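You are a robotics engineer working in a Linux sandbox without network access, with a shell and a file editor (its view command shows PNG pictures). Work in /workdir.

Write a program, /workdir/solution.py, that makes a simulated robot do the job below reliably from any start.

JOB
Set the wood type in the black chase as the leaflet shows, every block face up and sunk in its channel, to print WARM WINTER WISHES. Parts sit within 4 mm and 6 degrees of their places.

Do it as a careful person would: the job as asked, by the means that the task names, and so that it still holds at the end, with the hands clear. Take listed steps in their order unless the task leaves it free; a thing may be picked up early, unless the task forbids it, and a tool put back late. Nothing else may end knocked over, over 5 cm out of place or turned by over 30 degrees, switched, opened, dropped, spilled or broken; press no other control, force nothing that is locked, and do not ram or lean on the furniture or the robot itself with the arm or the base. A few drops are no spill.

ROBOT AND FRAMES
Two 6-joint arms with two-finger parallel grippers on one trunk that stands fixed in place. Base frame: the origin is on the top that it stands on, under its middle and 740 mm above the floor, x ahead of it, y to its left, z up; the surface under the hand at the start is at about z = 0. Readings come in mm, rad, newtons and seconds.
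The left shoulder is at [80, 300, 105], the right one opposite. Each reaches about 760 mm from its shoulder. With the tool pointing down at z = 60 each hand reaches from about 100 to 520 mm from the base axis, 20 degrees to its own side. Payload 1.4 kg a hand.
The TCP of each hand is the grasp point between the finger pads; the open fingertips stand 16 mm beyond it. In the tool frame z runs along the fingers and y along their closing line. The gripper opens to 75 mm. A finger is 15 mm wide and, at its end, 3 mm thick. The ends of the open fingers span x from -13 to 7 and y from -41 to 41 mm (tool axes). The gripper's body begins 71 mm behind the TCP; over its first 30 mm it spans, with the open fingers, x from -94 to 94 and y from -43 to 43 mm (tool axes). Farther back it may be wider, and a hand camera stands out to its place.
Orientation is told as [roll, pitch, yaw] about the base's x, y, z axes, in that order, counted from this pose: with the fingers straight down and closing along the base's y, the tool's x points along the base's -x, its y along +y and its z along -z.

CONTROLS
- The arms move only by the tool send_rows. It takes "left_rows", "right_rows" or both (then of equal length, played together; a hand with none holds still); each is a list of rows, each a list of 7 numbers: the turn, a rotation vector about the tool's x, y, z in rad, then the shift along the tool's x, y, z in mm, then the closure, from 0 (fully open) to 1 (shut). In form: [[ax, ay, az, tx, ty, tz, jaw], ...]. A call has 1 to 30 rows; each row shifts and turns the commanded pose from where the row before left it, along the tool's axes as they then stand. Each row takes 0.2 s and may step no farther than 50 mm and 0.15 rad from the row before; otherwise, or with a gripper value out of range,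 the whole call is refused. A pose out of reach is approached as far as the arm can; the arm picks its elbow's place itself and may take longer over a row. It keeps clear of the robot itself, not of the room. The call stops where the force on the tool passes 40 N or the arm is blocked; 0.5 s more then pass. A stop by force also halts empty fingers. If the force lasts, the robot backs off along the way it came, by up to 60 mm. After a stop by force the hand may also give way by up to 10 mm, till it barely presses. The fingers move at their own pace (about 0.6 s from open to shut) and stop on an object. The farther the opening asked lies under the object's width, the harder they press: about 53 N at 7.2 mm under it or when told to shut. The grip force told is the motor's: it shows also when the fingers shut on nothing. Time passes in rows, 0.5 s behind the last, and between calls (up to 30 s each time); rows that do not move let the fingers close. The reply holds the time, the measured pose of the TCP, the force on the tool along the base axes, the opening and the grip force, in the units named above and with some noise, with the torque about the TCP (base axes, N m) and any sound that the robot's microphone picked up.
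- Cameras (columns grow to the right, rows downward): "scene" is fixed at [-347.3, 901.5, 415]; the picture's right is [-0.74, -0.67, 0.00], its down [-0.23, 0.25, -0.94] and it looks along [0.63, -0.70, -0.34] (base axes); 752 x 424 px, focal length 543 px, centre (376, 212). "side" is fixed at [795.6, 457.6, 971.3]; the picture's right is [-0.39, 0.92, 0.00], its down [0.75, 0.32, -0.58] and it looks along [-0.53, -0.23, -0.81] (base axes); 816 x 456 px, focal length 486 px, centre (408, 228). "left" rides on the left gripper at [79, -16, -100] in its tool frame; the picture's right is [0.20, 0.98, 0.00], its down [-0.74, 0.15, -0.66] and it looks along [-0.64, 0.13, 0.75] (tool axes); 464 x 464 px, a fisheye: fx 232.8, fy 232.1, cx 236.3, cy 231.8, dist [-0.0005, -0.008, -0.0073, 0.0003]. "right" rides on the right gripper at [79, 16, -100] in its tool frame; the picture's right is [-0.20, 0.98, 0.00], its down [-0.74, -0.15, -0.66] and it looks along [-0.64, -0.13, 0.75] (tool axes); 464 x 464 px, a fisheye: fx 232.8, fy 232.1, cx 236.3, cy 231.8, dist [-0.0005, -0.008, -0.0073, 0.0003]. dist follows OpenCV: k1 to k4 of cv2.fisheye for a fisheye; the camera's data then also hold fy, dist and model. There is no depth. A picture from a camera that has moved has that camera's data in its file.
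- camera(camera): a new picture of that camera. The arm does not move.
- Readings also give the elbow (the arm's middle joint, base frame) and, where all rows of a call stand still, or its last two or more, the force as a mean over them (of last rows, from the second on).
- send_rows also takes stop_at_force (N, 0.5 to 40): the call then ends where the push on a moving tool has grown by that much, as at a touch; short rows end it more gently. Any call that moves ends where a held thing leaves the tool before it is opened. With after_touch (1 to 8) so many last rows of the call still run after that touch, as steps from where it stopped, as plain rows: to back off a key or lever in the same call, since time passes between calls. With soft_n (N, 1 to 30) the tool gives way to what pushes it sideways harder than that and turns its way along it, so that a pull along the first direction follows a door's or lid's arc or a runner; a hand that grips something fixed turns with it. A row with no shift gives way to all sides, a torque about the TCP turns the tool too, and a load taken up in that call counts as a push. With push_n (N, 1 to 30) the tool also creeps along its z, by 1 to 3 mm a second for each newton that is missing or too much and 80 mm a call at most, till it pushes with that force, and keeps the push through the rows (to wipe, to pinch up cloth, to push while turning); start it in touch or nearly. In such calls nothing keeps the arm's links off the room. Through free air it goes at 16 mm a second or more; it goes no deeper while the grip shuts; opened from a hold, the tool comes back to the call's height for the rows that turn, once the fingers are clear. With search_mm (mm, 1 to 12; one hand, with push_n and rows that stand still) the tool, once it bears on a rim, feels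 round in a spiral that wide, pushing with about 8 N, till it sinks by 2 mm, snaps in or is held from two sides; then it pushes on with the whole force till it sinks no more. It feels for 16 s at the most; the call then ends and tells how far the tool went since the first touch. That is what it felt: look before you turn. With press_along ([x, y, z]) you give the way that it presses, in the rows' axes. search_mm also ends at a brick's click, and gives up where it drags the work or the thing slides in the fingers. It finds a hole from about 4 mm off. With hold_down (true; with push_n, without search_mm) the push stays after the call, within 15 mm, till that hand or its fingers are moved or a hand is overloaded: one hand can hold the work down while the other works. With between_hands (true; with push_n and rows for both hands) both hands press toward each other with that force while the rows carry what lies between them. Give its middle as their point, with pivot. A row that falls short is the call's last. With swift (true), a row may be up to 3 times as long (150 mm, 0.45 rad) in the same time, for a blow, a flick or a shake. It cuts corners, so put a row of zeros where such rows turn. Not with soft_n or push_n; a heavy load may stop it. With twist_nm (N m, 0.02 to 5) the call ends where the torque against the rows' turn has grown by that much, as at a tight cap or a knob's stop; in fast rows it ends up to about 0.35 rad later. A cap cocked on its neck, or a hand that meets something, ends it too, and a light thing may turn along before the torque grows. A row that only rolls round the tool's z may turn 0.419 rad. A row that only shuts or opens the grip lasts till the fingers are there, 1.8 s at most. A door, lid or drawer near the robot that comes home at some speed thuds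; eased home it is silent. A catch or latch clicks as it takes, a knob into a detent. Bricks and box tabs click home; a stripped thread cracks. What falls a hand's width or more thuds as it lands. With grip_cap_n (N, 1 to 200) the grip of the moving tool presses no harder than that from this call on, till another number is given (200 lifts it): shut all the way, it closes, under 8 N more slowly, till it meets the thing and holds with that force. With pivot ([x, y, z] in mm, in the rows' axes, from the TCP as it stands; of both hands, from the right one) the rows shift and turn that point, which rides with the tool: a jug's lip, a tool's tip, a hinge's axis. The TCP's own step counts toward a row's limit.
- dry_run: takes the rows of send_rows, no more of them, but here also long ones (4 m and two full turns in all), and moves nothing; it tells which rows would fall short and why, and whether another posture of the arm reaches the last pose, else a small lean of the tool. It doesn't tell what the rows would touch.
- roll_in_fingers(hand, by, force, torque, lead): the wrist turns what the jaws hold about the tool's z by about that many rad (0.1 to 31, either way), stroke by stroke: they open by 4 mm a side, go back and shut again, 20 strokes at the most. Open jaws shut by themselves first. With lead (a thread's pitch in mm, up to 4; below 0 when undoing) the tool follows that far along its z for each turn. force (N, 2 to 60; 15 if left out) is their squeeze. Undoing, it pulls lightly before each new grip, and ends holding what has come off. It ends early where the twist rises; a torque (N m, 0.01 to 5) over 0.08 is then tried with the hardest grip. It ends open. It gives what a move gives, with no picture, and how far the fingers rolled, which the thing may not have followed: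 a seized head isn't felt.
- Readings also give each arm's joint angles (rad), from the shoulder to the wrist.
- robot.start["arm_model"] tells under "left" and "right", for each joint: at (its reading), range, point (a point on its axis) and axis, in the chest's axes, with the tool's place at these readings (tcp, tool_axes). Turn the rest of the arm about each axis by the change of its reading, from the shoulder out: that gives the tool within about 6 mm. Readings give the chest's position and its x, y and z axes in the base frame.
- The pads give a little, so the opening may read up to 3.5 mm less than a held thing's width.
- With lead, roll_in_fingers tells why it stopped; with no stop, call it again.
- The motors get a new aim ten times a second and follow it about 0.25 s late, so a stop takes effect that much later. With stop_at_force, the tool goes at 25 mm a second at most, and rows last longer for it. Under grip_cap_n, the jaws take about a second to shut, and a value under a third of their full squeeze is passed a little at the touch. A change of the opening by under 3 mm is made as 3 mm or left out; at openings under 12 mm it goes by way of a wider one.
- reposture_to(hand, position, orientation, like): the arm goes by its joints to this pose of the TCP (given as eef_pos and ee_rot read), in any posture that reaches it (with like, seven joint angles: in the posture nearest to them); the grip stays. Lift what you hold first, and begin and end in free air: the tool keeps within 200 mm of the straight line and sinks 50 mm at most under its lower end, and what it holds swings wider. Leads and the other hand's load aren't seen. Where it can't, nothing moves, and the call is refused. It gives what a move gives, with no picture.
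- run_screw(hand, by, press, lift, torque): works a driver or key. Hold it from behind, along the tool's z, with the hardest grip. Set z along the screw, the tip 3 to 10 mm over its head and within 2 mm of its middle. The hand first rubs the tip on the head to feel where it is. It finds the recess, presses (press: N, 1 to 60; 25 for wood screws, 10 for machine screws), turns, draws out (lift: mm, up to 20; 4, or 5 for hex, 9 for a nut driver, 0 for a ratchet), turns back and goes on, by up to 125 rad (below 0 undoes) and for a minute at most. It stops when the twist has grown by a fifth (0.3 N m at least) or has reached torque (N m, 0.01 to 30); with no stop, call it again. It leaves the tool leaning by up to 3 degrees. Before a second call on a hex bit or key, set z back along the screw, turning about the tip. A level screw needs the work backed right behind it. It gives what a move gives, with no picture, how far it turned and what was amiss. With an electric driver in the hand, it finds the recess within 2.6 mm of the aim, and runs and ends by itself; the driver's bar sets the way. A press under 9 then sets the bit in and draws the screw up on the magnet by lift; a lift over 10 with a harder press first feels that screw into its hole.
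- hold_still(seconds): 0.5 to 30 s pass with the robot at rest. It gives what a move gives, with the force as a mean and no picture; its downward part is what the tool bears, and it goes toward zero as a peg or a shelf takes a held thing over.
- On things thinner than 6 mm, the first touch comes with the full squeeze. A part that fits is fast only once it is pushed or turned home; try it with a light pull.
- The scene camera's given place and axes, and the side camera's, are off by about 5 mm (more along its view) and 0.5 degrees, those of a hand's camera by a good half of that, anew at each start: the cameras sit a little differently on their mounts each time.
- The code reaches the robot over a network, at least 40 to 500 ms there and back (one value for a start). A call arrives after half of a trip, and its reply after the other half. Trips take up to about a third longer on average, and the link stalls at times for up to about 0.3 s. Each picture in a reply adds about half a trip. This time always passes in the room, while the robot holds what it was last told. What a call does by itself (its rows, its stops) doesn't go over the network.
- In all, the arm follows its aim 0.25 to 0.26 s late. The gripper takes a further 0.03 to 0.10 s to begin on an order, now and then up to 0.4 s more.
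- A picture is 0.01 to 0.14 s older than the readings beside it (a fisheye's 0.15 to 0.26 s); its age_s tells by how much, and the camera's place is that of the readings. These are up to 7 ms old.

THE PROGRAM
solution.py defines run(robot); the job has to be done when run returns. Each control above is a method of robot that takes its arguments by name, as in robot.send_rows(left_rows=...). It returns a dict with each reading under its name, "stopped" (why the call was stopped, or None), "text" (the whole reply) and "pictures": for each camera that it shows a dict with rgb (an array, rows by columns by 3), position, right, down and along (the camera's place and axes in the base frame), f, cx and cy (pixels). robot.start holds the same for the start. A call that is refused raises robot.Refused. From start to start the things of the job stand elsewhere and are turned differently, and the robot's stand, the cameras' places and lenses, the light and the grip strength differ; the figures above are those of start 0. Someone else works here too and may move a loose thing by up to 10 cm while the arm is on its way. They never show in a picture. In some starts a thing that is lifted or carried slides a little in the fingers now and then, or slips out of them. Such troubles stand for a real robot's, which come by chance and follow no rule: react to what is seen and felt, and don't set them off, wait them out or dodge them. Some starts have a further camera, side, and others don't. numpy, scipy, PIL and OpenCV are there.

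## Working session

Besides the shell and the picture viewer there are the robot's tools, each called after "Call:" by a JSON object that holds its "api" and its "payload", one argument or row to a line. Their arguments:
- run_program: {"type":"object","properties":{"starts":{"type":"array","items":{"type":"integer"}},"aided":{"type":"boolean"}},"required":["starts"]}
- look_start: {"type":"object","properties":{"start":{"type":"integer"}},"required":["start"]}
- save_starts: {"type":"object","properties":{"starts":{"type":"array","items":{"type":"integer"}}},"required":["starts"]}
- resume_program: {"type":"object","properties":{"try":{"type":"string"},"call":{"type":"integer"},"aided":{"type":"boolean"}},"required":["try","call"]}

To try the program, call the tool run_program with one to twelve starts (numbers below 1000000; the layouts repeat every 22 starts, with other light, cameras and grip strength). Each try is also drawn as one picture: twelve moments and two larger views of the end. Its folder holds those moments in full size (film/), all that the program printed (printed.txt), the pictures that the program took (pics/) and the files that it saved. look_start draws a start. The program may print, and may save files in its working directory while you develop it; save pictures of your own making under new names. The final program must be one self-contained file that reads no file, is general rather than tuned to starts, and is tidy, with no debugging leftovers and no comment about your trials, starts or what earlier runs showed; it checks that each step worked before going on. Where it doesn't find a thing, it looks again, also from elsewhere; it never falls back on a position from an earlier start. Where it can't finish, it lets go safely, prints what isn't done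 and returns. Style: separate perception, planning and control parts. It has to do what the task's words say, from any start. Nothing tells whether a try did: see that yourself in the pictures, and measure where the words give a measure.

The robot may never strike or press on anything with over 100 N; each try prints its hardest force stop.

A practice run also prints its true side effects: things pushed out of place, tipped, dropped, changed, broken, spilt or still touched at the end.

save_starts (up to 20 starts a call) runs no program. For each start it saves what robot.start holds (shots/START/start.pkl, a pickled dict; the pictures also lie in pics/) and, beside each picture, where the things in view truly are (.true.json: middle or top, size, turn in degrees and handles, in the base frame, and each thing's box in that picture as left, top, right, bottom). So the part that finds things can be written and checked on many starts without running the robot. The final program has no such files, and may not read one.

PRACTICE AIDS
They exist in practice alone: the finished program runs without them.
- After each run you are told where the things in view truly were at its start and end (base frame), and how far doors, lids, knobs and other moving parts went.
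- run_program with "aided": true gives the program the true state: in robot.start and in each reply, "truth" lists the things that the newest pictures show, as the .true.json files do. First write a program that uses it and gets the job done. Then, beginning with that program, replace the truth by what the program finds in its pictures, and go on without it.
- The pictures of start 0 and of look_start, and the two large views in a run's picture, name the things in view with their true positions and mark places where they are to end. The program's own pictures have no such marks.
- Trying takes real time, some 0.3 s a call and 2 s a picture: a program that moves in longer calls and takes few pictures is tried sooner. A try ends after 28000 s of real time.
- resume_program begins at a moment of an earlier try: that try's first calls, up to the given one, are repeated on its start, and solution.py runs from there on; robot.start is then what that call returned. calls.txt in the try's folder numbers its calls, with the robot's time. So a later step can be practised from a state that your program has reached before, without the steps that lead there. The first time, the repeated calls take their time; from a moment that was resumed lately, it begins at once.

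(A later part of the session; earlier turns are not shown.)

```bash
cd /workdir; wc -l src/*.py; ls dev; cat dev/build.py; cat dev/trace.py; cat dev/x1.py
```

```text
    19 src/a_head.py
    23 src/b_facts.py
    36 src/b_glyphs.py
    33 src/b_glyphs_tail.py
   146 src/c_geometry.py
   217 src/d_fit.py
   114 src/e_edges.py
   100 src/f_calib.py
   259 src/g_search.py
   151 src/g_stray.py
   271 src/h_bench.py
   444 src/i_plan.py
   193 src/j_control.py
   514 src/k_job.py
  2520 total
blockfit.py
build.py
chase_xy.pkl
chasefit.py
drops.py
dry_sets.pkl
ed.py
explib.py
f1.py
f2.py
finger.pkl
fit12.pkl
g1.py
g2.py
g3.py
geo.py
glyph0.pkl
glyphs0.py
h1.py
h2.py
h3.py
h4.py
h5.py
h6.py
h7.py
hunt0.py
hunt1.py
hunt2.py
hunt3.py
i1.py
ins.py
j1.py
k1.py
k2.py
k3.py
kin.py
last_solution.py
lg.sh
m1.py
n1.py
n2.py
n3.py
n4.py
o1.txt
o2.txt
obs12.pkl
obs12b.pkl
p1.py
plot.py
q1.py
q2.py
q3.py
q4.py
q5.py
r1.py
r2.py
r3.py
r4.py
r5.py
r6.py
s1.py
s2.py
s3.py
s4.py
s5.py
s6.py
s7.py
s8.py
s9.py
sight009.pkl
sol.py
t1.py
t2.py
t3.py
t4.py
t5.py
t6.py
t7.py
t8.py
t9.py
tr.py
trace.py
u1.py
u2.py
u3.py
u4.py
v1.py
v2.py
v3.py
v4.py
v5.py
v6.py
v7.py
v8.py
v9.py
views12.pkl
w1.py
w2.py
wglyph.py
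x1.py
x2.py
x3.py
x4.py
x5.py
import glob,sys
txt=''.join(open(f).read() for f in sorted(glob.glob('/workdir/src/*.py')))
open('/workdir/dev/sol.py','w').write(txt)
if 'trace' in sys.argv: open('/workdir/solution.py','w').write(txt+open('/workdir/dev/trace.py').read()+''.join(open(a).read() for a in sys.argv[2:]))
if 'final' in sys.argv: open('/workdir/solution.py','w').write(txt)


# ---------------- practice-only tracing ----------------
import pickle as _pk, time as _tm, functools as _ft, traceback as _tb
np.set_printoptions(linewidth=220, suppress=True, precision=2)
_F = open("log.txt", "w"); _D = []; _S = dict(calls=0, t=0.0, pics=0, truth=None)
def _out(*a): print("%4d %6.1f" % (_S["calls"], _S["t"]), *a, file=_F, flush=True)
def _p(T): return None if T is None else "(%.1f %.1f %.1f | %.1f %.1f %.1f)" % (*T[:3, 3], *np.degrees(Rotation.from_matrix(T[:3, :3]).as_euler("xyz")))
def _wrap(owner, name, after=None, before=None):
    f = owner[name] if isinstance(owner, dict) else getattr(owner, name)
    static = not isinstance(owner, dict) and isinstance(owner.__dict__.get(name), staticmethod)
    @_ft.wraps(f)
    def g(*a, **k):
        if before: before(*a, **k)
        r = f(*a, **k)
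        if after: after(r, *a, **k)
        return r
    if isinstance(owner, dict): owner[name] = g
    else: setattr(owner, name, staticmethod(g) if static else g)
class _Robot:
    def __init__(s, r): s.r = r; s.start = r.start; s.Refused = r.Refused
    def __getattr__(s, n):
        def call(**k):
            rd = getattr(s.r, n)(**k); _S["calls"] += 1; _S["t"] = rd.get("time_s", _S["t"])
            if n == "camera": _S["pics"] += 1
            if n == "dry_run":
                _S["calls"] -= _DRY
                if "every row" not in rd["text"]: _out("DRY", rd["text"][:220])
                return rd
            _S["last"] = rd
            if rd.get("stopped") or "out of reach" in rd["text"]: _out("STOP", rd.get("stopped"), rd["text"][:300].replace("\n", " "))
            else:
                odd = [l for l in rd["text"].split("\n") if l.strip() and not re.match(r"(left|right|time|chest|truth|picture)[ _a-z]*:|.*(taken|joints allow)", l)]
                key = re.sub(r"[-\d.]+", "", " ".join(odd))[:60]
                _S.setdefault("odd", Counter())[key] += 1
                if odd and _S["odd"][key] <= 6: _out("TEXT", " | ".join(odd)[:250])
            return rd
        return call
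_G = globals(); _DRY = 0
def _look(v, arm):
    v.call = _S["calls"]
    _D.append(("view", _S["calls"], arm.side, _S["last"]["pictures"][arm.side], arm.opening, arm.model.errors.copy(), _S["last"].get("truth")))
_wrap(Arm, "look", _look)
def _follow(r, arm, path, rest=1, touches=False):
    e = arm.tool[:3, 3] - arm.model.tool(path[-1])[:3, 3]
    _D.append(("move", _S["calls"], arm.side, path[-1].copy(), arm.joints.copy(), arm.command.copy(), arm.pulling.copy(), touches))
    _out("   mv", arm.side[0], len(path), arm.tool[:3, 3].round(), "err", e.round(1), ((arm.joints - path[-1]) * 1e3).round().astype(int), "F", _S["last"][arm.side + "_force"], "w", arm.opening, "T" if touches else "")
_wrap(Arm, "follow", _follow)
_wrap(Arm, "set_opening", lambda r, arm, o: _out("   open", o, arm.opening))
_wrap(_G, "search_chase", lambda r, v: _out("search_chase", r and (round(r.misfit, 2), round(r.share, 2), _p(r.pose))))
_wrap(_G, "sight_fingers", lambda r, v, m: _out("fingers", r and (round(r.misfit, 2), to_step(inv(m) @ inv(r.relative)))))
_wrap(_G, "search_leaflet", lambda r, v, c, *a: _out("leaflet", r is not None and _p(inv(c) @ r)))
_wrap(Survey, "calibrate", lambda r, s: _out("calib", _p(s.bench.chase.pose), [(m.errors * np.tile([1, 1, 1, 1e3, 1e3, 1e3], 3) * np.r_[[1] * 6, [1e3] * 3, [1] * 9]).round().astype(int) for m in s.models.values()]))
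def _study(r, b, v, m=None):
    if m is None: _out("study", "".join(k.sort.name + ("" if k.sure else "?") for k in b.blocks), "missing", "".join(s.name * n for s, n in b.missing().items()), "doubt", round(b.doubt.sum()))
_wrap(Bench, "study", _study)
_wrap(_G, "verify_block", lambda r, v, s, g: r[1] and _out("MISTAKEN", s.name, _p(g)))
_wrap(Arm, "anchor", lambda r, a: _out("   anchor", a.side, ((a.joints - a.command) * 1e3).round()))
_wrap(Bench, "lose", lambda r, b, k: _out("LOSE", k.sort.name, _p(k.pose)))
def _begin(r, s):
    for k in s.bench.blocks: _out("block", k.sort.name, k.sure, _p(k.pose), len(k.sightings), np.round([x.misfit for x in k.sightings], 2))
_wrap(Survey, "begin", _begin)
def _plan(T, p, slot): _out("PLAN", slot.name, T and (T.side, "set" if T.slot else "regrip", round(T.cost, 1), _p(T.block.pose), "->", _p(T.goal), "grip", _p(T.grip.approach)))
_wrap(Planner, "next_transfer", _plan)
def _sb(r, v, sort, guess, *a, **k):
    if _S.get("quiet"): return
    _out("  sight", sort.name, r and (round(r.misfit, 3), round(r.share, 2), _p(inv(guess) @ r.pose)))
    _D.append(("block", v.call if hasattr(v, "call") else _S["calls"], sort.name, r and r.relative, r and r.misfit, a, inv(v.pose) @ guess))
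_wrap(_G, "sight_block", _sb)
_wrap(Bench, "study", lambda *a: _S.update(quiet=False), lambda *a: _S.update(quiet=True))
def _sc(r, v, g, *a, **k):
    if "reaches" in k: return
    _out("  chase", r and (round(r.misfit, 2), round(r.share, 2), _p(inv(g) @ r.pose)))
    _D.append(("chase", v.call, r and r.relative, inv(v.pose) @ g, [(b.sort.name, inv(v.pose) @ b.pose) for b in (a[0] if a else [])]))
_wrap(_G, "sight_chase", _sc)
_wrap(Compositor, "bring", lambda r, s, arm, T: _out("  held", T.block.sort.name, r[1], _p(_S["hold"] @ inv(T.hold)), "nominal", _p(T.grip.hold @ inv(T.hold))), lambda s, arm, T: _S.update(hold=T.hold))
_wrap(Compositor, "inspect", lambda r, s, slot, b: _out("SET", slot.name, _p(inv(slot.pose(slot.packed)) @ inv(s.bench.chase.pose) @ b.pose)))
_wrap(Compositor, "justify", None, lambda *a: _out("JUSTIFY"))
def _proof(r, s):
    _out("PROOF", r)
    for slot in s.bench.slots: _out("  form", slot.name, slot.block and _p(inv(slot.pose()) @ inv(s.bench.chase.pose) @ slot.block.pose))
_wrap(Compositor, "proof", _proof, lambda *a: _out("PROOFING"))
_wrap(Survey, "search_again", None, lambda *a: _out("SEARCH AGAIN"))
_wrap(Compositor, "recover", None, lambda *a: _out("SETBACK", _tb.format_exc().strip().split("\n")[-1]))
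_run = run
def run(robot):
    t = _tm.process_time()
    try: _run(_Robot(robot))
    except BaseException: _out(_tb.format_exc()); raise
    finally:
        _out("END cpu", round(_tm.process_time() - t), "pics", _S["pics"]); _pk.dump(_D, open("trace.pkl", "wb"))
Compositor.TRIES=6
```

```bash
cd /workdir; cat src/k_job.py
```

```text
# ======================================================================================
# The job
# ======================================================================================

IN_HAND = (5, 0.8, 4, 0.02, 0.15, 0.02)  # leeway for a held block
SLIPS_IN_HAND = ([(along, 0, 0, 0, 0, 0) for along in (4, -4, 8, -8)] + [(0, 0, down, 0, 0, 0) for down in (-4, -8)]
                 + [(0, 0, -2, 0, angle, 0) for angle in (0.1, -0.1, 0.25, -0.25, 0.5, -0.5)])
EMPTY = 9.0  # fingers that shut farther hold nothing
CROSSWISE = [1, 0, 2, 4, 3, 5]  # reorders these for a block that is held by its ends


class Survey:
    """Moves one arm at a time about the bench, and finds what lies on it."""

    def __init__(self, robot):
        self.arms = {side: Arm(robot, side) for side in OTHER}
        self.models = {side: arm.model for side, arm in self.arms.items()}
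        self.views = [arm.model.view(robot.start["pictures"][side], arm.opening) for side, arm in self.arms.items()]
        self.bench = self.planner = self.active = None
        self.learning = True  # while nothing has been moved, all pictures serve to measure the arms

    def begin(self):
        first = self.find_chase()
        self.active = OTHER[first]
        for side in (first, OTHER[first]):
            self.get_to_know(self.call_on(side))
            self.search_with(side, 60)
        self.search()
        self.learning = False

    def find_chase(self):
        """Swing a hand toward the middle, away from what stands at the sides, and turn it till the chase shows."""
        for arm in self.arms.values():
            arm.anchor()
        for arm in sorted(self.arms.values(), key=lambda arm: abs(arm.joints[0])):
            start = arm.joints
            for swing, roll in ((0.45, 0), (0.8, 0), (0.7, 0.7), (0.6, -0.7), (0.1, 0)):
                goal = np.r_[-swing * arm.chain.side, start[1:5], roll * arm.chain.side]
                with suppress(Blocked):
                    arm.travel(np.linspace(arm.joints, goal, 20))
                found = search_chase(self.keep(arm.look()))
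                if found:
                    self.bench = Bench(found)
                    self.calibrate()
                    self.planner = Planner(self.arms, self.bench)
                    return arm.side
        raise Setback("the chase cannot be found")

    def calibrate(self):
        bench = self.bench
        calibrate(self.models, [bench.chase] + [block for block in bench.blocks if block.sure and block.sightings])
        for view in self.views:
            view.pose = self.models[view.side].camera(view.joints)
        bench.furnish()

    def get_to_know(self, arm):
        """Measure an arm's errors on the chase and on its own fingers, and the leaflet's place."""
        bench, first = self.bench, len(self.views)
        marks = carry(bench.chase.pose, np.stack(np.meshgrid(*[np.linspace(-100, 100, 7)] * 2, 0), -1).reshape(-1, 3))
        lookouts, seen = self.planner.prospects(arm.side, marks, 1.6)
        promise = seen.mean(1) / norm(arm.model.camera(lookouts)[:, :3, 3] - bench.chase.pose[:3, 3], axis=1) ** 0.5
        count = 0
        for _ in range(9):
            lookout = lookouts[(promise / (8 + norm(lookouts - arm.joints, axis=1))).argmax()]
            promise *= np.minimum(norm(lookouts - lookout, axis=1) / 1.6, 1)
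            found = self.go_to(arm, lookout) and search_chase(self.keep(arm.look()))
            if found:
                if len(bench.chase.sightings) == 1 and bench.chase.sightings[0].share < min(0.6, found.share):
                    bench.chase.pose, bench.chase.sightings = levelled(found.pose, CHASE_TOP), []
                bench.chase.sightings.append(found)
                self.calibrate()
                count += 1
            own = [view for view in self.views if view.side == arm.side]
            arm.model.fingers = sight_fingers(own, arm.model.told_mount) if count >= 4 else None
            if arm.model.fingers:
                break
        self.calibrate()
        if bench.leaflet is None:
            bench.leaflet = search_leaflet(self.views, bench.chase.pose)
            bench.furnish()
        for view in self.views[first:]:
            self.study(view)

    def keep(self, view):
        self.views += [view] if self.learning else []
        return view

    def search_with(self, side, least_gain, slant=STEEP):
        """Look with one arm where most is left to be seen, while that is worth it and blocks are missing."""
        lookouts, seen = self.planner.prospects(side, self.bench.cells, slant)
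        while self.bench.missing():
            gain = seen @ self.bench.doubt
            if gain.max(initial=0) < least_gain:
                return
            arm = self.call_on(side)
            best = (gain / (3 + norm(lookouts - arm.joints, axis=1))).argmax()
            seen[norm(lookouts - lookouts[best], axis=1) < 0.3] = False
            if self.go_to(arm, lookouts[best]):
                self.study(self.keep(arm.look()))

    def study(self, view):
        self.bench.study(view)
        if self.learning:
            self.calibrate()

    def search(self):
        for least_gain, slant in ((10, STEEP), (3, STEEP), (2, 1.15)):
            for side in (self.active, OTHER[self.active]):
                self.search_with(side, least_gain, slant)

    def search_again(self):
        """Look for what has gone missing: where it was lost, round there, on the chase, and at last everywhere."""
        bench = self.bench
        for widen in (None, None, bench.suspect_chase, bench.forget_table):
            if widen and bench.missing():
                widen()
            while bench.missing() and bench.clues.any():
                self.hunt(bench.cells[bench.clues.argmax()])
            self.search()
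        while bench.missing() and bench.clues.any():
            self.hunt(bench.cells[bench.clues.argmax()])
        bench.searched, bench.clues[:] = True, 0

    def hunt(self, place):
        """Look at a place from all round for a missing block, and once more if that lies off to the side."""
        bench, places, block = self.bench, [place], None
        reach = 70 if SORTS["="] in bench.missing() else 40
        while len(places) < 3 and bench.missing():
            views = []
            for view in self.views_of(places[-1] + [(0, 0, 0), (reach, 0, 0), (-reach, 0, 0), (0, reach, 0), (0, -reach, 0)], 4):
                bench.study(view)
                if not bench.missing():
                    return
                views.append(view)
            block = bench.find_fallen(views, places[-1]) if len(views) > 1 else None
            if block is None or norm((block.pose[:3, 3] - places[-1])[:2]) < 35:
                break
            places.append(block.pose[:3, 3])
        if block:
            bench.admit(block)
        for place in places:
            bench.clues[bench.near(place, 70)] = 0

    def views_of(self, points, count, sides=None, from_here=False):
        """Pictures of these points, one after another, each from a new direction."""
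        if from_here:
            yield self.arms[self.active].look()
        taken = []
        for side in sides or (self.active, OTHER[self.active]):
            lookouts, seen = self.planner.prospects(side, points, 1.2)
            rays = self.models[side].camera(lookouts)[:, :3, 3] - points.mean(0)
            costs = norm(rays, axis=1) + norm(rays[:, :2], axis=1) / 2 - 500 * seen.mean(1)
            costs[seen.mean(1) < 0.5] = np.inf
            rays /= norm(rays, axis=1, keepdims=True)
            for _ in range(count + 4):
                alike = (rays @ np.reshape(taken, (-1, 3)).T).max(1, initial=0)
                totals = costs + 900 * alike + 30 * norm(lookouts - self.arms[side].joints, axis=1)
                if len(taken) == count or not np.isfinite(totals[alike < 0.96]).any():
                    break
                best = np.where(alike < 0.96, totals, np.inf).argmin()
                costs[norm(lookouts - lookouts[best], axis=1) < 0.4] = np.inf
                if self.go_to(self.call_on(side), lookouts[best]):
                    taken.append(rays[best])
                    yield self.arms[side].look()

    def call_on(self, side):
        """Put the other arm to rest, and give this one."""
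        if self.active != side:
            self.rest(self.arms[self.active])
            self.active = side
        return self.arms[side]

    def rest(self, arm):
        rests = self.planner.rests(arm.side)
        while len(rests) and not self.go_to(arm, rests[0]):
            rests = rests[norm(rests[:, :3] - rests[0, :3], axis=1) > 0.3]
        self.planner.resting[arm.side] = arm.joints

    def go_to(self, arm, joints, load=None):
        """Travel to a posture; False if there is no free way."""
        for _ in range(4):
            path = self.planner.route(arm.side, arm.joints, joints, load)
            if path is None:
                break
            with suppress(Blocked):
                arm.travel(path)
                return True
        return False


class Compositor(Survey):
    """Sets the form, block by block, and checks each."""

    TRIES = 20  # transfers for one slot

    def set_form(self):
        tries = Counter()
        while True:
            slot = next((slot for slot in self.bench.slots if slot.block is None), None)
            if slot is None:
                if self.proof():
                    return
            elif tries[slot] >= self.TRIES:
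                raise Setback(f"the {slot.name} could not be set")
            else:
                tries[slot] += self.work_on(slot)

    def work_on(self, slot):
        """Take one step toward filling a slot; gives how much of a try that was."""
        bench, transfer = self.bench, None
        try:
            if bench.missing() and not bench.searched:
                self.search_again()
            transfer = self.planner.next_transfer(slot)
            if transfer is None:
                self.look_anew()
                return 4
            self.carry_out(transfer)
            if slot.block:
                self.planner.failures.clear()
            if slot.block and slot.closes_line and slot.before and slot.slack > 3:
                self.justify([other for other in bench.slots if other.x == slot.x])
        except Setback as setback:
            print(f"{slot.name}: {setback}; trying again")
            self.recover(transfer)
            if isinstance(setback, Jammed) and slot.before:
                self.reinspect(slot.before)
            return 0.25 if isinstance(setback, Blocked) else 1
        return 1

    def look_anew(self):
        """No way is seen to go on: measure the strays again, or else look over the table afresh."""
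        for block in self.bench.strays:
            self.bench.lose(block)
        if not self.bench.missing():
            self.bench.forget_table()
        self.search_again()

    def carry_out(self, transfer):
        arm = self.call_on(transfer.side)
        if transfer.block.fallen or self.locate(arm, transfer.block, transfer.grip):
            self.pick_up(arm, transfer)
            if transfer.slot:
                self.insert(arm, transfer)
                self.inspect(transfer.slot, transfer.block)
            else:
                self.put_down(arm, transfer)

    def recover(self, transfer):
        """After a setback: get the hand clear and empty, with no block dropped."""
        arm = self.arms[self.active]
        if transfer:
            self.planner.failures[transfer.side, transfer.grip] += 1
        for attempt in range(6):
            try:
                if transfer and transfer.load and arm.opening < EMPTY:
                    transfer.block.pose, transfer.hold = arm.tool @ transfer.load[1], None
                    transfer.block.fallen = True
                load = transfer and transfer.load
                if not load and arm.closure == 1 and arm.opening > EMPTY:
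                    arm.set_opening(arm.opening + 12)
                arm.glide(raised(arm.tool, load, CARRY_HEIGHT * (1 if load else 2)), touches=True)
                arm.anchor()
                if load and arm.opening > EMPTY:
                    (self.set_aside if attempt < 4 else self.let_go)(arm, transfer)
                elif load:
                    continue
                if transfer and transfer.block.fallen and transfer.block in self.bench.blocks:
                    self.bench.lose(transfer.block)
                return arm.set_opening(FULL_OPENING)
            except Setback as setback:
                print(f"While clearing the hand: {setback}")
        raise Setback("the hand cannot be cleared")

    def set_aside(self, arm, transfer):
        transfer.block.pose = arm.tool @ inv(transfer.hold)
        aside = self.planner.aside(transfer.block, [(0, arm.side, replace(transfer.grip, hold=transfer.hold))])
        if aside is None:
            raise Setback("there is no free spot for the block")
        transfer.goal = aside.goal
        self.put_down(arm, transfer)

    def let_go(self, arm, transfer):
        """Lower the held block onto whatever is under it."""
        block, bench = transfer.block, self.bench
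        outline = carry(arm.tool @ inv(transfer.hold), block.sort.edges) * (1, 1, 0)
        under = [pose[2, 3] + half[Z] for pose, half in [bench.chase_box] + [other.box for other in bench.blocks if other is not block]
                 if box_distance(outline, pose, half * (1, 1, 9)).min() < 0]
        arm.glide(shift(z=max(under, default=0) - lowest(arm.tool, transfer.load)) @ arm.tool, touches=True)
        block.pose, block.fallen, transfer.hold = arm.tool @ inv(transfer.hold), True, None
        self.release(arm, transfer.grip)

    def hover(self, arm, tool, load=None):
        if not self.go_to(arm, arm.model.joints(raised(tool, load)), load):
            raise Blocked("no free way leads there")

    # ---- Taking a block ----

    def locate(self, arm, block, grip):
        """Go over a block and measure it; False if it is not where it was."""
        bench, expected, model = self.bench, block.pose, arm.model
        camera = raised(expected @ grip.approach) @ model.mount
        top = carry(expected, [(0, 0, TYPE_HEIGHT / 2)])
        arm.set_opening(FULL_OPENING)
        view = None
        if not well_seen(camera, model.lens, model.clear_of_hand(FULL_OPENING), top)[0]:
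            view = next(self.views_of(top, 1, [arm.side]), None)
        if view is None:
            self.hover(arm, expected @ grip.approach)
            view = arm.look()
        if bench.over_chase(top[0], 8):
            found = sight_loosely(view, block.sort, expected, IN_CHASE, SLIPS_IN_CHASE)
            block.pose = found.pose if found else expected
        else:
            found, _ = verify_block(view, block.sort, expected)
            block.pose = levelled(found.pose, found.pose[2, 3]) if found else expected
        if not found:
            bench.lose(block)
        bench.study(view, found and block)
        return found and norm(to_step(inv(expected) @ block.pose) / (8, 8, 8, 0.2, 0.2, 0.12)) < 1

    def take_hold(self, arm, block, grip):
        """Lower the fingers round a block and shut them; gives the tool's pose in the block's frame."""
        reach = self.planner.reach_for(block, grip)
        if reach is None:
            raise Blocked("there is no room for the fingers")
        _, tool, opening = reach
        poised, top = tool @ shift(z=-grip.back), carry(block.pose, block.sort.corners)[:, Z].max()
        if norm((arm.tool - poised)[:3, 3]) > 28 or block.fallen:
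            self.hover(arm, shift(z=12) @ poised)
        arm.set_opening(opening)
        arm.glide(poised)
        if norm(arm.settle(poised, 3, 4, free=True)) > 5:
            raise Setback("the hand does not come to rest over the block")
        arm.glide(tool, touches=block.fallen or self.bench.over_chase(tool[:3, 3]))
        miss = arm.settle(tool, 2)
        if norm(miss[:2]) > 4 or miss[Z] > np.clip(top - lowest(tool) - 6.5, 2, 6):
            raise Setback("the fingers did not get down beside the block")
        arm.set_opening(0)
        self.check_hold(arm, grip)
        return grip.hold @ shift(*(inv(block.pose @ grip.approach) @ arm.tool)[:3, 3] * (1, 0, 1))

    def pick_up(self, arm, transfer):
        transfer.hold = self.take_hold(arm, transfer.block, transfer.grip)
        transfer.block.sightings = []
        arm.glide(raised(arm.tool, transfer.load), rest=0)
        self.check_hold(arm, transfer.grip)

    @staticmethod
    def check_hold(arm, grip):
        if not -4.5 < arm.opening - grip.width < 2:
            raise Setback("the block is not in the fingers")

    def bring(self, arm, transfer):
        """Carry the block over its goal and measure how it sits in the fingers; gives the picture, and whether it could."""
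        block = transfer.block
        self.hover(arm, transfer.goal @ transfer.hold, transfer.load)
        self.check_hold(arm, transfer.grip)
        view = arm.look()
        tool, axes = arm.model.tool(view.joints), np.s_[:] if transfer.grip.width == block.sort.depth else CROSSWISE
        found = sight_loosely(replace(view, clear=arm.model.clear_of_hand(arm.opening, True)), block.sort,
                              tool @ inv(transfer.hold), np.array(IN_HAND)[axes], np.array(SLIPS_IN_HAND)[:, axes])
        if found:
            transfer.hold = inv(halfway_in_depth(found, tool @ inv(transfer.hold))) @ tool
        block.pose = tool @ inv(transfer.hold)
        return view, found is not None

    # ---- Putting it down ----

    def put_down(self, arm, transfer):
        bench, block = self.bench, transfer.block
        if block.fallen:
            self.hover(arm, transfer.goal @ transfer.hold, transfer.load)
            self.check_hold(arm, transfer.grip)
        else:
            bench.study(self.bring(arm, transfer)[0], block)
        outline = carry(transfer.goal, block.sort.edges)
        if any(box_distance(outline, *other.box).min() < 8 for other in bench.blocks if other is not block):
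            raise Setback("the spot for the block is taken")
        tool, doubt = transfer.goal @ transfer.hold, 2 * block.fallen
        arm.glide(shift(z=3 + doubt) @ tool)
        arm.glide(shift(z=-0.5 - doubt) @ tool, touches=True)
        block.pose, transfer.hold = levelled(arm.tool @ inv(transfer.hold), TYPE_HEIGHT / 2), None
        self.release(arm, transfer.grip)
        if block.fallen:
            bench.lose(block)

    @staticmethod
    def release(arm, grip):
        arm.set_opening(grip.width + 12)
        drawn_back = arm.tool @ shift(z=-np.array([4, 12, 20]))
        arm.move([*drawn_back, blend(drawn_back[-1], raised(drawn_back[-1]), 0.6), raised(drawn_back[-1])], rest=0, touches=True)
        arm.set_opening(FULL_OPENING)

    def insert(self, arm, transfer):
        bench, slot, block = self.bench, transfer.slot, transfer.block
        turned = (inv(bench.chase.pose) @ transfer.goal)[1, X] > 0
        for attempt in range(3):
            view, seen = self.bring(arm, transfer)
            if not seen:
                raise Setback("the block in the fingers cannot be made out")
            chase = bench.measure_chase(view, block)
            goal, transfer.goal = transfer.goal, bench.chase.pose @ slot.pose() @ turn(Z, np.pi * turned)
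            costs = self.planner.entry_costs(arm.side, slot, turned, transfer.hold)
            if not np.isfinite(costs).any():
                raise Setback("the block cannot be set as it is held")
            if norm((goal - transfer.goal)[:3, 3]) > 10:
                continue
            wall = WALLS[costs.argmin() if attempt != 1 or np.isinf(costs).any() else 1 - costs.argmin()]
            beside = -slot.channel_end
            if slot.before:
                beside = (inv(bench.chase.pose) @ slot.before.block.pose)[1, 3] + slot.before.sort.half[X]
            over, down, enter, close_up = (
                raised(np.array([chase @ entry_pose(slot, turned, wall, *move) @ transfer.hold for move in moves]),
                       height=chase[2, 3] + 1) for moves in entry_moves(slot, beside))
            arm.move(over)
            arm.settle(over[-1], 2, free=True)
            arm.move(down, touches=True)
            if arm.miss(down[-1], 4.5)[Z] < 4.5:
                arm.move(enter, touches=True)
                depth = chase[2, 3] - lowest(enter[-1], transfer.load)
                if arm.miss(enter[-1], 0.55 * depth)[Z] < 0.55 * depth:
                    arm.move(close_up, touches=True)
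                    place = inv(chase) @ arm.tool @ inv(transfer.hold)
                    block.pose = bench.chase.pose @ slot.pose(max(place[1, 3], slot.packed)) @ turn(Z, np.pi * turned)
                    transfer.hold = None
                    return self.release(arm, transfer.grip)
            arm.glide(raised(arm.tool, transfer.load), touches=True)
        raise Jammed("the block does not go in")

    # ---- Checking and finishing ----

    def inspect(self, slot, block):
        """Look whether the block sits in its slot; if it does not seem to, look from elsewhere too."""
        bench, seen = self.bench, False
        for view in self.views_of(block.pose[None, :3, 3], 2, from_here=True):
            if bench.measure_in_chase(view, block, bench.measure_chase(view)):
                if slot.holds(inv(bench.chase.pose) @ block.pose):
                    slot.block = block
                    return bench.seat(slot)
                if seen:
                    break
                seen = True
        if not seen:
            bench.lose(block)
        raise Setback("the block does not sit in its place")

    def reinspect(self, slot):
        block, slot.block = slot.block, None
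        with suppress(Setback):
            self.inspect(slot, block)

    def justify(self, line):
        """Share out a line's slack: slide its second half to the far end."""
        slot = line[len(line) // 2]
        for _, side, grip in [option for option in self.planner.pick_options(slot.block) if option[2].sets][:3]:
            try:
                arm = self.call_on(side)
                self.hover(arm, slot.block.pose @ grip.approach)
                view = arm.look()
                self.bench.measure_in_chase(view, slot.block, self.bench.measure_chase(view))
                self.bench.seat(slot)
                self.take_hold(arm, slot.block, grip)
                start, along = arm.tool, self.bench.chase.pose[:3, Y]
                pushes = slot.slack + np.array([-2, 0, OVERREACH, OVERREACH, 1])
                arm.move([shift(*along * push) @ start for push in pushes], touches=True)
                self.release(arm, grip)
                for other in line[len(line) // 2:]:
                    self.bench.seat(other, other.packed + other.slack)
                return
            except Setback as setback:
                print(f"Spacing the line: {setback}; trying again")
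                self.recover(None)

    def proof(self):
        """Look over the whole form; a block that does not sit right is to be set anew, with the rest of its line."""
        bench, unproven = self.bench, list(self.bench.slots)
        for slot in bench.slots:
            if slot in unproven:
                line = [other.block.pose[:3, 3] for other in unproven if other.x == slot.x]
                for view in self.views_of(np.array(line[:3]), 3):
                    chase = bench.measure_chase(view)
                    for other in unproven[:]:
                        top = carry(other.block.pose, [(0, 0, TYPE_HEIGHT / 2)])
                        if (well_seen(view.pose, view.lens, view.clear, top, 1.15)[0]
                                and bench.measure_in_chase(view, other.block, chase)
                                and other.holds(inv(bench.chase.pose) @ other.block.pose, 1.7)):
                            bench.seat(other)
                            unproven.remove(other)
                    if slot not in unproven:
                        break
        for slot in bench.slots:
            if slot in unproven or (slot.before and slot.before.block is None):
                slot.block = None
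        return not unproven

    def stand_clear(self):
        with suppress(Setback):
            self.rest(self.arms[self.active])


def run(robot):
    compositor = Compositor(robot)
    try:
        compositor.begin()
        compositor.set_form()
        print("The form is set.")
    except Setback as setback:
        slots = compositor.bench.slots if compositor.bench else []
        print(f"Not done: {setback}. Still open: {', '.join(slot.name for slot in slots if not slot.block) or 'all'}.")
    if compositor.planner:
        compositor.stand_clear()
```

```bash
cd /workdir; cat src/a_head.py src/b_facts.py src/h_bench.py
```

```text
"""Set WARM WINTER WISHES in wood type, with two soft-jointed arms and their hand cameras.

The parts, in order: the job's facts, geometry, perception, planning, control, the job itself.
Lengths are in mm, angles in rad; poses are 4 x 4 matrices in the base frame unless told otherwise.
"""
import re
from collections import Counter
from contextlib import suppress
from dataclasses import dataclass, field, replace
from functools import cache
from itertools import product

import cv2
import numpy as np
from numpy.linalg import inv, norm
from scipy.spatial import cKDTree
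from scipy.spatial.distance import cdist
from scipy.spatial.transform import Rotation

# ======================================================================================
# The job's facts
# ======================================================================================

TYPE_HEIGHT, RELIEF = 23.0, 2.5  # of a block, and of the face that stands on its body
LINE_DEPTH, BORDER_DEPTH, CHANNEL_PLAY = 34.0, 17.0, 1.5
DIAMOND_PITCH = 17.0

# The chase's frame: origin in the middle of its top, the red mark toward -x.
CHASE_TOP, CHANNEL_DEPTH = 15.7, 12.0
CHASE_OUTSIDE, CHASE_INSIDE = (126.75, 111.6), (111.75, 96.6)  # half sizes
RAILS = ((17.75, 37.75), (73.25, 93.25))  # x from and to, on either side of the middle
RED_MARK = (-124.4, -114.0, 35.5)  # x from and to, half its length

# The leaflet's steps. Each fills channels: x, half length, and the type from -y to +y, so that it reads in mirror.
STEPS = (((102.5, 96.6, "="), (-102.5, 96.6, "=")),
         ((55.5, 96.6, "*WARM*"),),
         ((0.0, 91.1, "WINTER"),),
         ((-55.5, 84.8, "WISHES"),))

TABLE_GREY, SHADED_WOOD, PALE_WOOD = (0.45, 0.46, 0.47), (0.36, 0.28, 0.17), (0.86, 0.77, 0.62)
BLACK, RED, GREEN = (0.29, 0.27, 0.26), (0.7, 0.3, 0.3), (0.28, 0.45, 0.33)



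# ---- What is known of the bench ----

IN_CHASE = (4, 2, 4, 0.08, 0.08, 0.08)  # leeway for a block that has been set
SLIPS_IN_CHASE = ([(along, 0, 0, 0, 0, 0) for along in (4, -4, 8, -8)]
                  + [(0, way * 2, 6, way * 0.3, 0, 0) for way in (1, -1)] + [(0, 0, 6, 0, way * 0.3, 0) for way in (1, -1)]
                  + [(0, 0, 6, 0, way * 0.06, 0) for way in (1, -1)] + [(0, 0, CHANNEL_DEPTH, 0, 0, 0)])


@dataclass(eq=False)
class Thing:
    """The chase or a block, with the sightings of it since it last moved."""
    pose: np.ndarray
    sort: Sort = None
    sure: bool = True  # of its sort
    sightings: list = field(default_factory=list)
    misses: int = 0  # pictures in a row that should have shown it and did not
    fallen: bool = False  # it may lie any way up, and is only roughly measured

    @property
    def box(self):
        return self.pose, self.sort.half


class Slot:
    """The place of one block in the form. A line is set from its -y end, each block against the one before."""

    def __init__(self, channel, index, before):
        self.x, self.channel_end, line = channel
        widths = [SORTS[name].width for name in line]
        self.sort, self.before, self.closes_line = SORTS[line[index]], before, index == len(line) - 1
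        self.packed = sum(widths[:index]) + widths[index] / 2 - self.channel_end
        self.slack = 2 * self.channel_end - sum(widths)
        self.spread = self.packed + self.slack * (index + 1) / (len(line) + 1)
        self.name = f"{line[index]} of {line}" if len(line) > 1 else f"{'far' if self.x > 0 else 'near'} border"
        self.block = None

    def pose(self, y=None):
        """In the chase's frame, of the block sunk in its channel."""
        return shift(self.x, self.spread if y is None else y, TYPE_HEIGHT / 2 - CHANNEL_DEPTH) @ turn(Z, -np.pi / 2)

    def holds(self, pose, leniency=1.0):
        """Whether a block at this pose in the chase's frame is sunk here, face up and the right way round."""
        offset = inv(self.pose()) @ pose
        misses = np.abs(np.r_[offset[:3, 3], offset[2, :2]])
        right_way = offset[0, X] > 0 or self.sort.name in EITHER_WAY_UP + NEARLY_EITHER_WAY_UP
        allowed = np.array([10, 2.8, 3.3, min(0.2, 3 / self.sort.half[X]), 0.14]) * leniency
        return right_way and offset[2, Z] > 0 and (misses < allowed).all()


def slots_of(step):
    slots = []
    for channel in step:
        for index in range(len(channel[2])):
            slots.append(Slot(channel, index, slots[-1] if index else None))
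    return slots


FOOT_BOXES = [box_between(np.eye(4), *spans) for spans in FEET]


def leaflet_boxes(pose, doubt):
    half_width = LEAFLET_HALF_WIDTH + doubt
    return [box_between(pose @ turn(Y, LEAFLET_LEAN), (-2 - doubt / 3, 6), (-half_width, half_width), (0, LEAFLET_LENGTH)),
            box_between(pose, (95, LEAFLET_FOOTING), (60 - half_width, half_width - 60), (0, 170))]


STEEP = 0.95  # the greatest slant from which a block is told for sure


def well_seen(cameras, lens, clear, points, slant=STEEP, boxes=()):
    """Per camera pose, whether it shows the surroundings of each point from steeply enough above."""
    inner = cv2.erode(clear, np.ones((31, 31)), borderValue=0)
    seen = np.zeros(cameras.shape[:-2] + (len(points),), bool)
    for camera, row in zip(cameras.reshape(-1, 4, 4), seen.reshape(-1, len(points))):
        rays = points - camera[:3, 3]
        row[:] = np.hypot(rays[:, X], rays[:, Y]) < -slant * rays[:, Z]
        if row.any():
            row[row] = sample(inner, lens.project(rays[row] @ camera[:3, :3])) > 0.99
        if row.any():
            row[row] = in_sight(camera, points[row], boxes)
    return seen


class Bench:
    """The chase, the furniture and the blocks, and which parts of the top still need a look."""

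    CELL = 20.0

    def __init__(self, sighting):
        self.chase = Thing(levelled(sighting.pose, CHASE_TOP), sightings=[sighting])
        self.leaflet = None
        self.blocks = []
        self.steps = [slots_of(step) for step in STEPS]
        self.slots = sum(self.steps, [])
        self.furnish()
        steps = [np.arange(low, high, self.CELL) for low, high in WORKPLACE]
        cells = carry(self.chase.pose, np.stack(np.meshgrid(*steps, 0), -1).reshape(-1, 3))
        self.cells = cells[cells[:, X] > 0] * (1, 1, 0) + (0, 0, STENCILS.HEIGHT)
        self.doubt = np.ones(len(self.cells))
        self.bare = np.zeros(len(self.cells), bool)
        self.clues = np.zeros(len(self.cells))  # how likely a fallen block lies there
        self.searched = False  # since a block was last lost

    def furnish(self):
        floor = levelled(self.chase.pose, 0)
        own = (floor @ shift(CHASE_OUTSIDE[X] + 35), 50) if self.leaflet is None else (self.leaflet, 3)
        self.furniture = (leaflet_boxes(*own) + leaflet_boxes(floor @ shift(*NEXT_LEAFLET) @ turn(Z, np.pi), 12)
                          + [box_between(floor, x, y, (0, height)) for x, y, height in NEXT_THINGS]
                          + FOOT_BOXES)

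    @property
    def chase_box(self):
        return self.chase.pose @ shift(z=-CHASE_TOP / 2), np.r_[CHASE_OUTSIDE, CHASE_TOP / 2]

    @property
    def loose(self):
        fast = [slot.block for slot in self.slots]
        return [block for block in self.blocks if block not in fast]

    @property
    def strays(self):
        """The blocks that have fallen, or lie on the chase and are not set."""
        return [block for block in self.loose if block.fallen or self.over_chase(block.pose[:3, 3], 8)]

    def stock(self):
        """Per sort, how many more blocks have been found than the form needs."""
        stock = Counter(block.sort for block in self.blocks if block.sure)
        stock.subtract(slot.sort for slot in self.slots)
        return stock

    def missing(self):
        return -self.stock()

    def over_chase(self, points, margin=0.0):
        return box_distance(points, self.chase.pose, np.r_[CHASE_OUTSIDE, 1e3]) < margin

    def measure_chase(self, view, held=None):
        """The chase's pose as this picture shows it, or else as it was; what lies in it is moved along."""
        found = sight_chase(view, self.chase.pose, self.blocks) or search_chase(view)
        if found is None:
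            return self.chase.pose
        pose = levelled(found.pose, CHASE_TOP)
        for block in self.blocks:
            if block is not held and self.over_chase(block.pose[:3, 3]):
                block.pose = pose @ inv(self.chase.pose) @ block.pose
        self.chase.pose = pose
        return found.pose

    def measure_in_chase(self, view, block, chase):
        """Bring a block on the chase up to date; chase is its pose in this picture. False if the block is not seen."""
        found = sight_loosely(view, block.sort, chase @ inv(self.chase.pose) @ block.pose, IN_CHASE, SLIPS_IN_CHASE)
        if found:
            block.pose = self.chase.pose @ inv(chase) @ found.pose
        return found is not None

    def seat(self, slot, y=None):
        """A slot's block can only lie sunk and straight, behind those before it; by default about where it was seen."""
        place = inv(self.chase.pose) @ slot.block.pose
        y = np.clip(place[1, 3] if y is None else y, slot.packed, slot.channel_end - slot.sort.half[X])
        slot.block.pose = self.chase.pose @ slot.pose(y) @ turn(Z, np.pi * (place[1, X] > 0))

    def find_fallen(self, views, place):
        """A missing block that these pictures show about a place, however it lies, or None."""
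        surplus, loose = +self.stock(), self.loose
        solids = (chase_solids(self.chase.pose) + [(ANYTHING, *box) for box in self.furniture]
                  + [(block.sort, *block.box) for block in self.blocks
                     if block.sure and not (block.sort in surplus and block in loose)])
        evidence = []
        for view in views:
            chase = sight_chase(view, self.chase.pose, self.blocks)
            evidence.append(Evidence(replace(view, pose=self.chase.pose @ inv(chase.relative)) if chase else view, solids))
        steps = np.arange(-110, 111, 4)
        points = np.stack(np.meshgrid(place[X] + steps, place[Y] + steps, (10, 18, 26, 38)), -1).reshape(-1, 3)
        fits = [(*fit_stray(evidence, sort, seed, solids), sort)
                for seed in stray_seeds(evidence, points[self.in_workplace(points)]) for sort in self.missing()]
        support, pose, sort = max(fits, key=lambda fit: fit[0], default=(0, None, None))
        return Thing(pose, sort, fallen=True) if support > 0.24 else None

    def in_workplace(self, points):
        return (box_distance(points, *box_between(self.chase.pose, *WORKPLACE, (-50, 50))) < 0) & (points[..., X] > 0)

    def near(self, place, radius):
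        return norm((self.cells - place)[:, :2], axis=1) < radius

    def lose(self, block):
        """The block is not where it was: forget it, and look round there."""
        self.blocks.remove(block)
        near = self.near(block.pose[:3, 3], 130 + block.sort.half[X])
        self.doubt[near], self.bare[near], self.searched = 1, False, False
        self.clues[self.near(block.pose[:3, 3], 0.75 * self.CELL)] = 2

    def suspect_chase(self):
        self.clues[self.over_chase(self.cells, -30)] = 0.2

    def forget_table(self):
        self.blocks = [block for block in self.blocks if block.fallen or self.over_chase(block.pose[:3, 3], 8)]
        self.doubt[:], self.bare[:] = 1, False

    def study(self, view, measured=None):
        """Bring the blocks on the table up to date with a picture; one may have been measured in it already."""
        screens = self.furniture + ([(measured.pose, measured.sort.half + 3)] if measured else [])
        plan = Overhead(view, STENCILS.HEIGHT, 2, 1.2 * (view.pose[2, 3] - STENCILS.HEIGHT), screens)
        for block in self.loose:
            if block is not measured and block not in self.strays:
                self.review(block, plan, screens)
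        wanted = self.in_workplace(plan.points) & ~self.over_chase(plan.points, 12)
        for pose, half in self.furniture + [block.box for block in self.blocks if block.sure]:
            wanted &= self.beside(view, plan.points, pose, half)
        for guesses in border_guesses(plan, wanted):
            self.add(plan, *identify(view, guesses))
        for block in self.blocks:
            if block.sort.is_border:
                wanted &= self.beside(view, plan.points, *block.box)
        for guesses in STENCILS.guesses(plan, wanted):
            self.add(plan, *identify(view, guesses))
        self.tick_off(plan, wanted)

    @staticmethod
    def beside(view, points, pose, half):
        """Whether the camera's rays through these points miss a box and its surroundings."""
        eye = view.pose[:3, 3]
        return in_sight(view.pose, eye + (points - eye) * (eye[Z] / (eye[Z] - points[..., Z:])), [(pose, half + 5)])

    def review(self, block, plan, screens):
        """Measure a known block anew if the picture shows it well, and forget it if it is gone."""
        view, outline = plan.view, carry(block.pose, block.sort.corners[4:] * (0.6, 1, 1))
        ray = block.pose[:3, 3] - view.pose[:3, 3]
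        if norm(ray[:2]) > -ray[Z] or not (view.shows(outline) & in_sight(view.pose, outline, screens)).all():
            return
        found, supplanted = verify_block(view, block.sort, block.pose) if block.sure else (None, True)
        if found and found.misfit < GOOD_FIT + 0.03:
            if norm((found.pose - block.pose)[:2, 3]) > 30:
                block.sightings = []
            block.pose, block.misses = levelled(found.pose, TYPE_HEIGHT / 2), 0
            block.sightings.append(found)
        elif supplanted:
            self.blocks.remove(block)
        else:
            block.misses += 1
            if block.misses > np.clip(len(block.sightings), 1, 2) or sample(np.float32(plan.bare), plan.cells(outline)).sum() > 1.5:
                self.lose(block)

    def add(self, plan, sighting, sure):
        if sighting and plan.on_table(sighting.pose, sighting.sort.half):
            block = Thing(levelled(sighting.pose, TYPE_HEIGHT / 2), sighting.sort, sure, [sighting])
            if not any(other.sure for other in self.overlapping(block)):
                self.admit(block)

    def overlapping(self, block):
        points = carry(block.pose, spaced(block.sort.half * [(-0.8, 0, 0), (0.8, 0, 0)], 8))
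        return [other for other in self.loose if box_distance(points, *other.box).min() < (0 if block.fallen else 4)]

    def admit(self, block):
        """Take a block into the list, in the stead of those that were thought to lie in its place."""
        self.blocks = [other for other in self.blocks if other not in self.overlapping(block)] + [block]

    def tick_off(self, plan, wanted):
        """Note where the table is bare, where it needs another look, and where wood lies that is no known block."""
        view, cells = plan.view, plan.cells(self.cells)
        bare = sample(cv2.erode(np.float32(plan.bare), np.ones((9, 9))), cells) > 0.99
        self.doubt[well_seen(view.pose, view.lens, view.clear, self.cells)] *= 0.3
        self.bare = bare | (self.bare & (sample(blur(np.float32(plan.woody), 3), cells) < 0.05))
        self.doubt[bare | self.over_chase(self.cells, 10)] = 0
        wood = sample(blur(np.float32(plan.woody & wanted), 4), cells)
        self.clues = np.where(wood > 0.3, np.maximum(self.clues, wood), self.clues * ~(bare & (self.clues <= 1)))
        for block in self.blocks:
            gap = box_distance(self.cells, *block.box)
            self.doubt[gap < 22] = 0 if block.sure else 1.5
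            self.clues[(gap < 22) & (self.clues <= 1)] *= not block.sure
```

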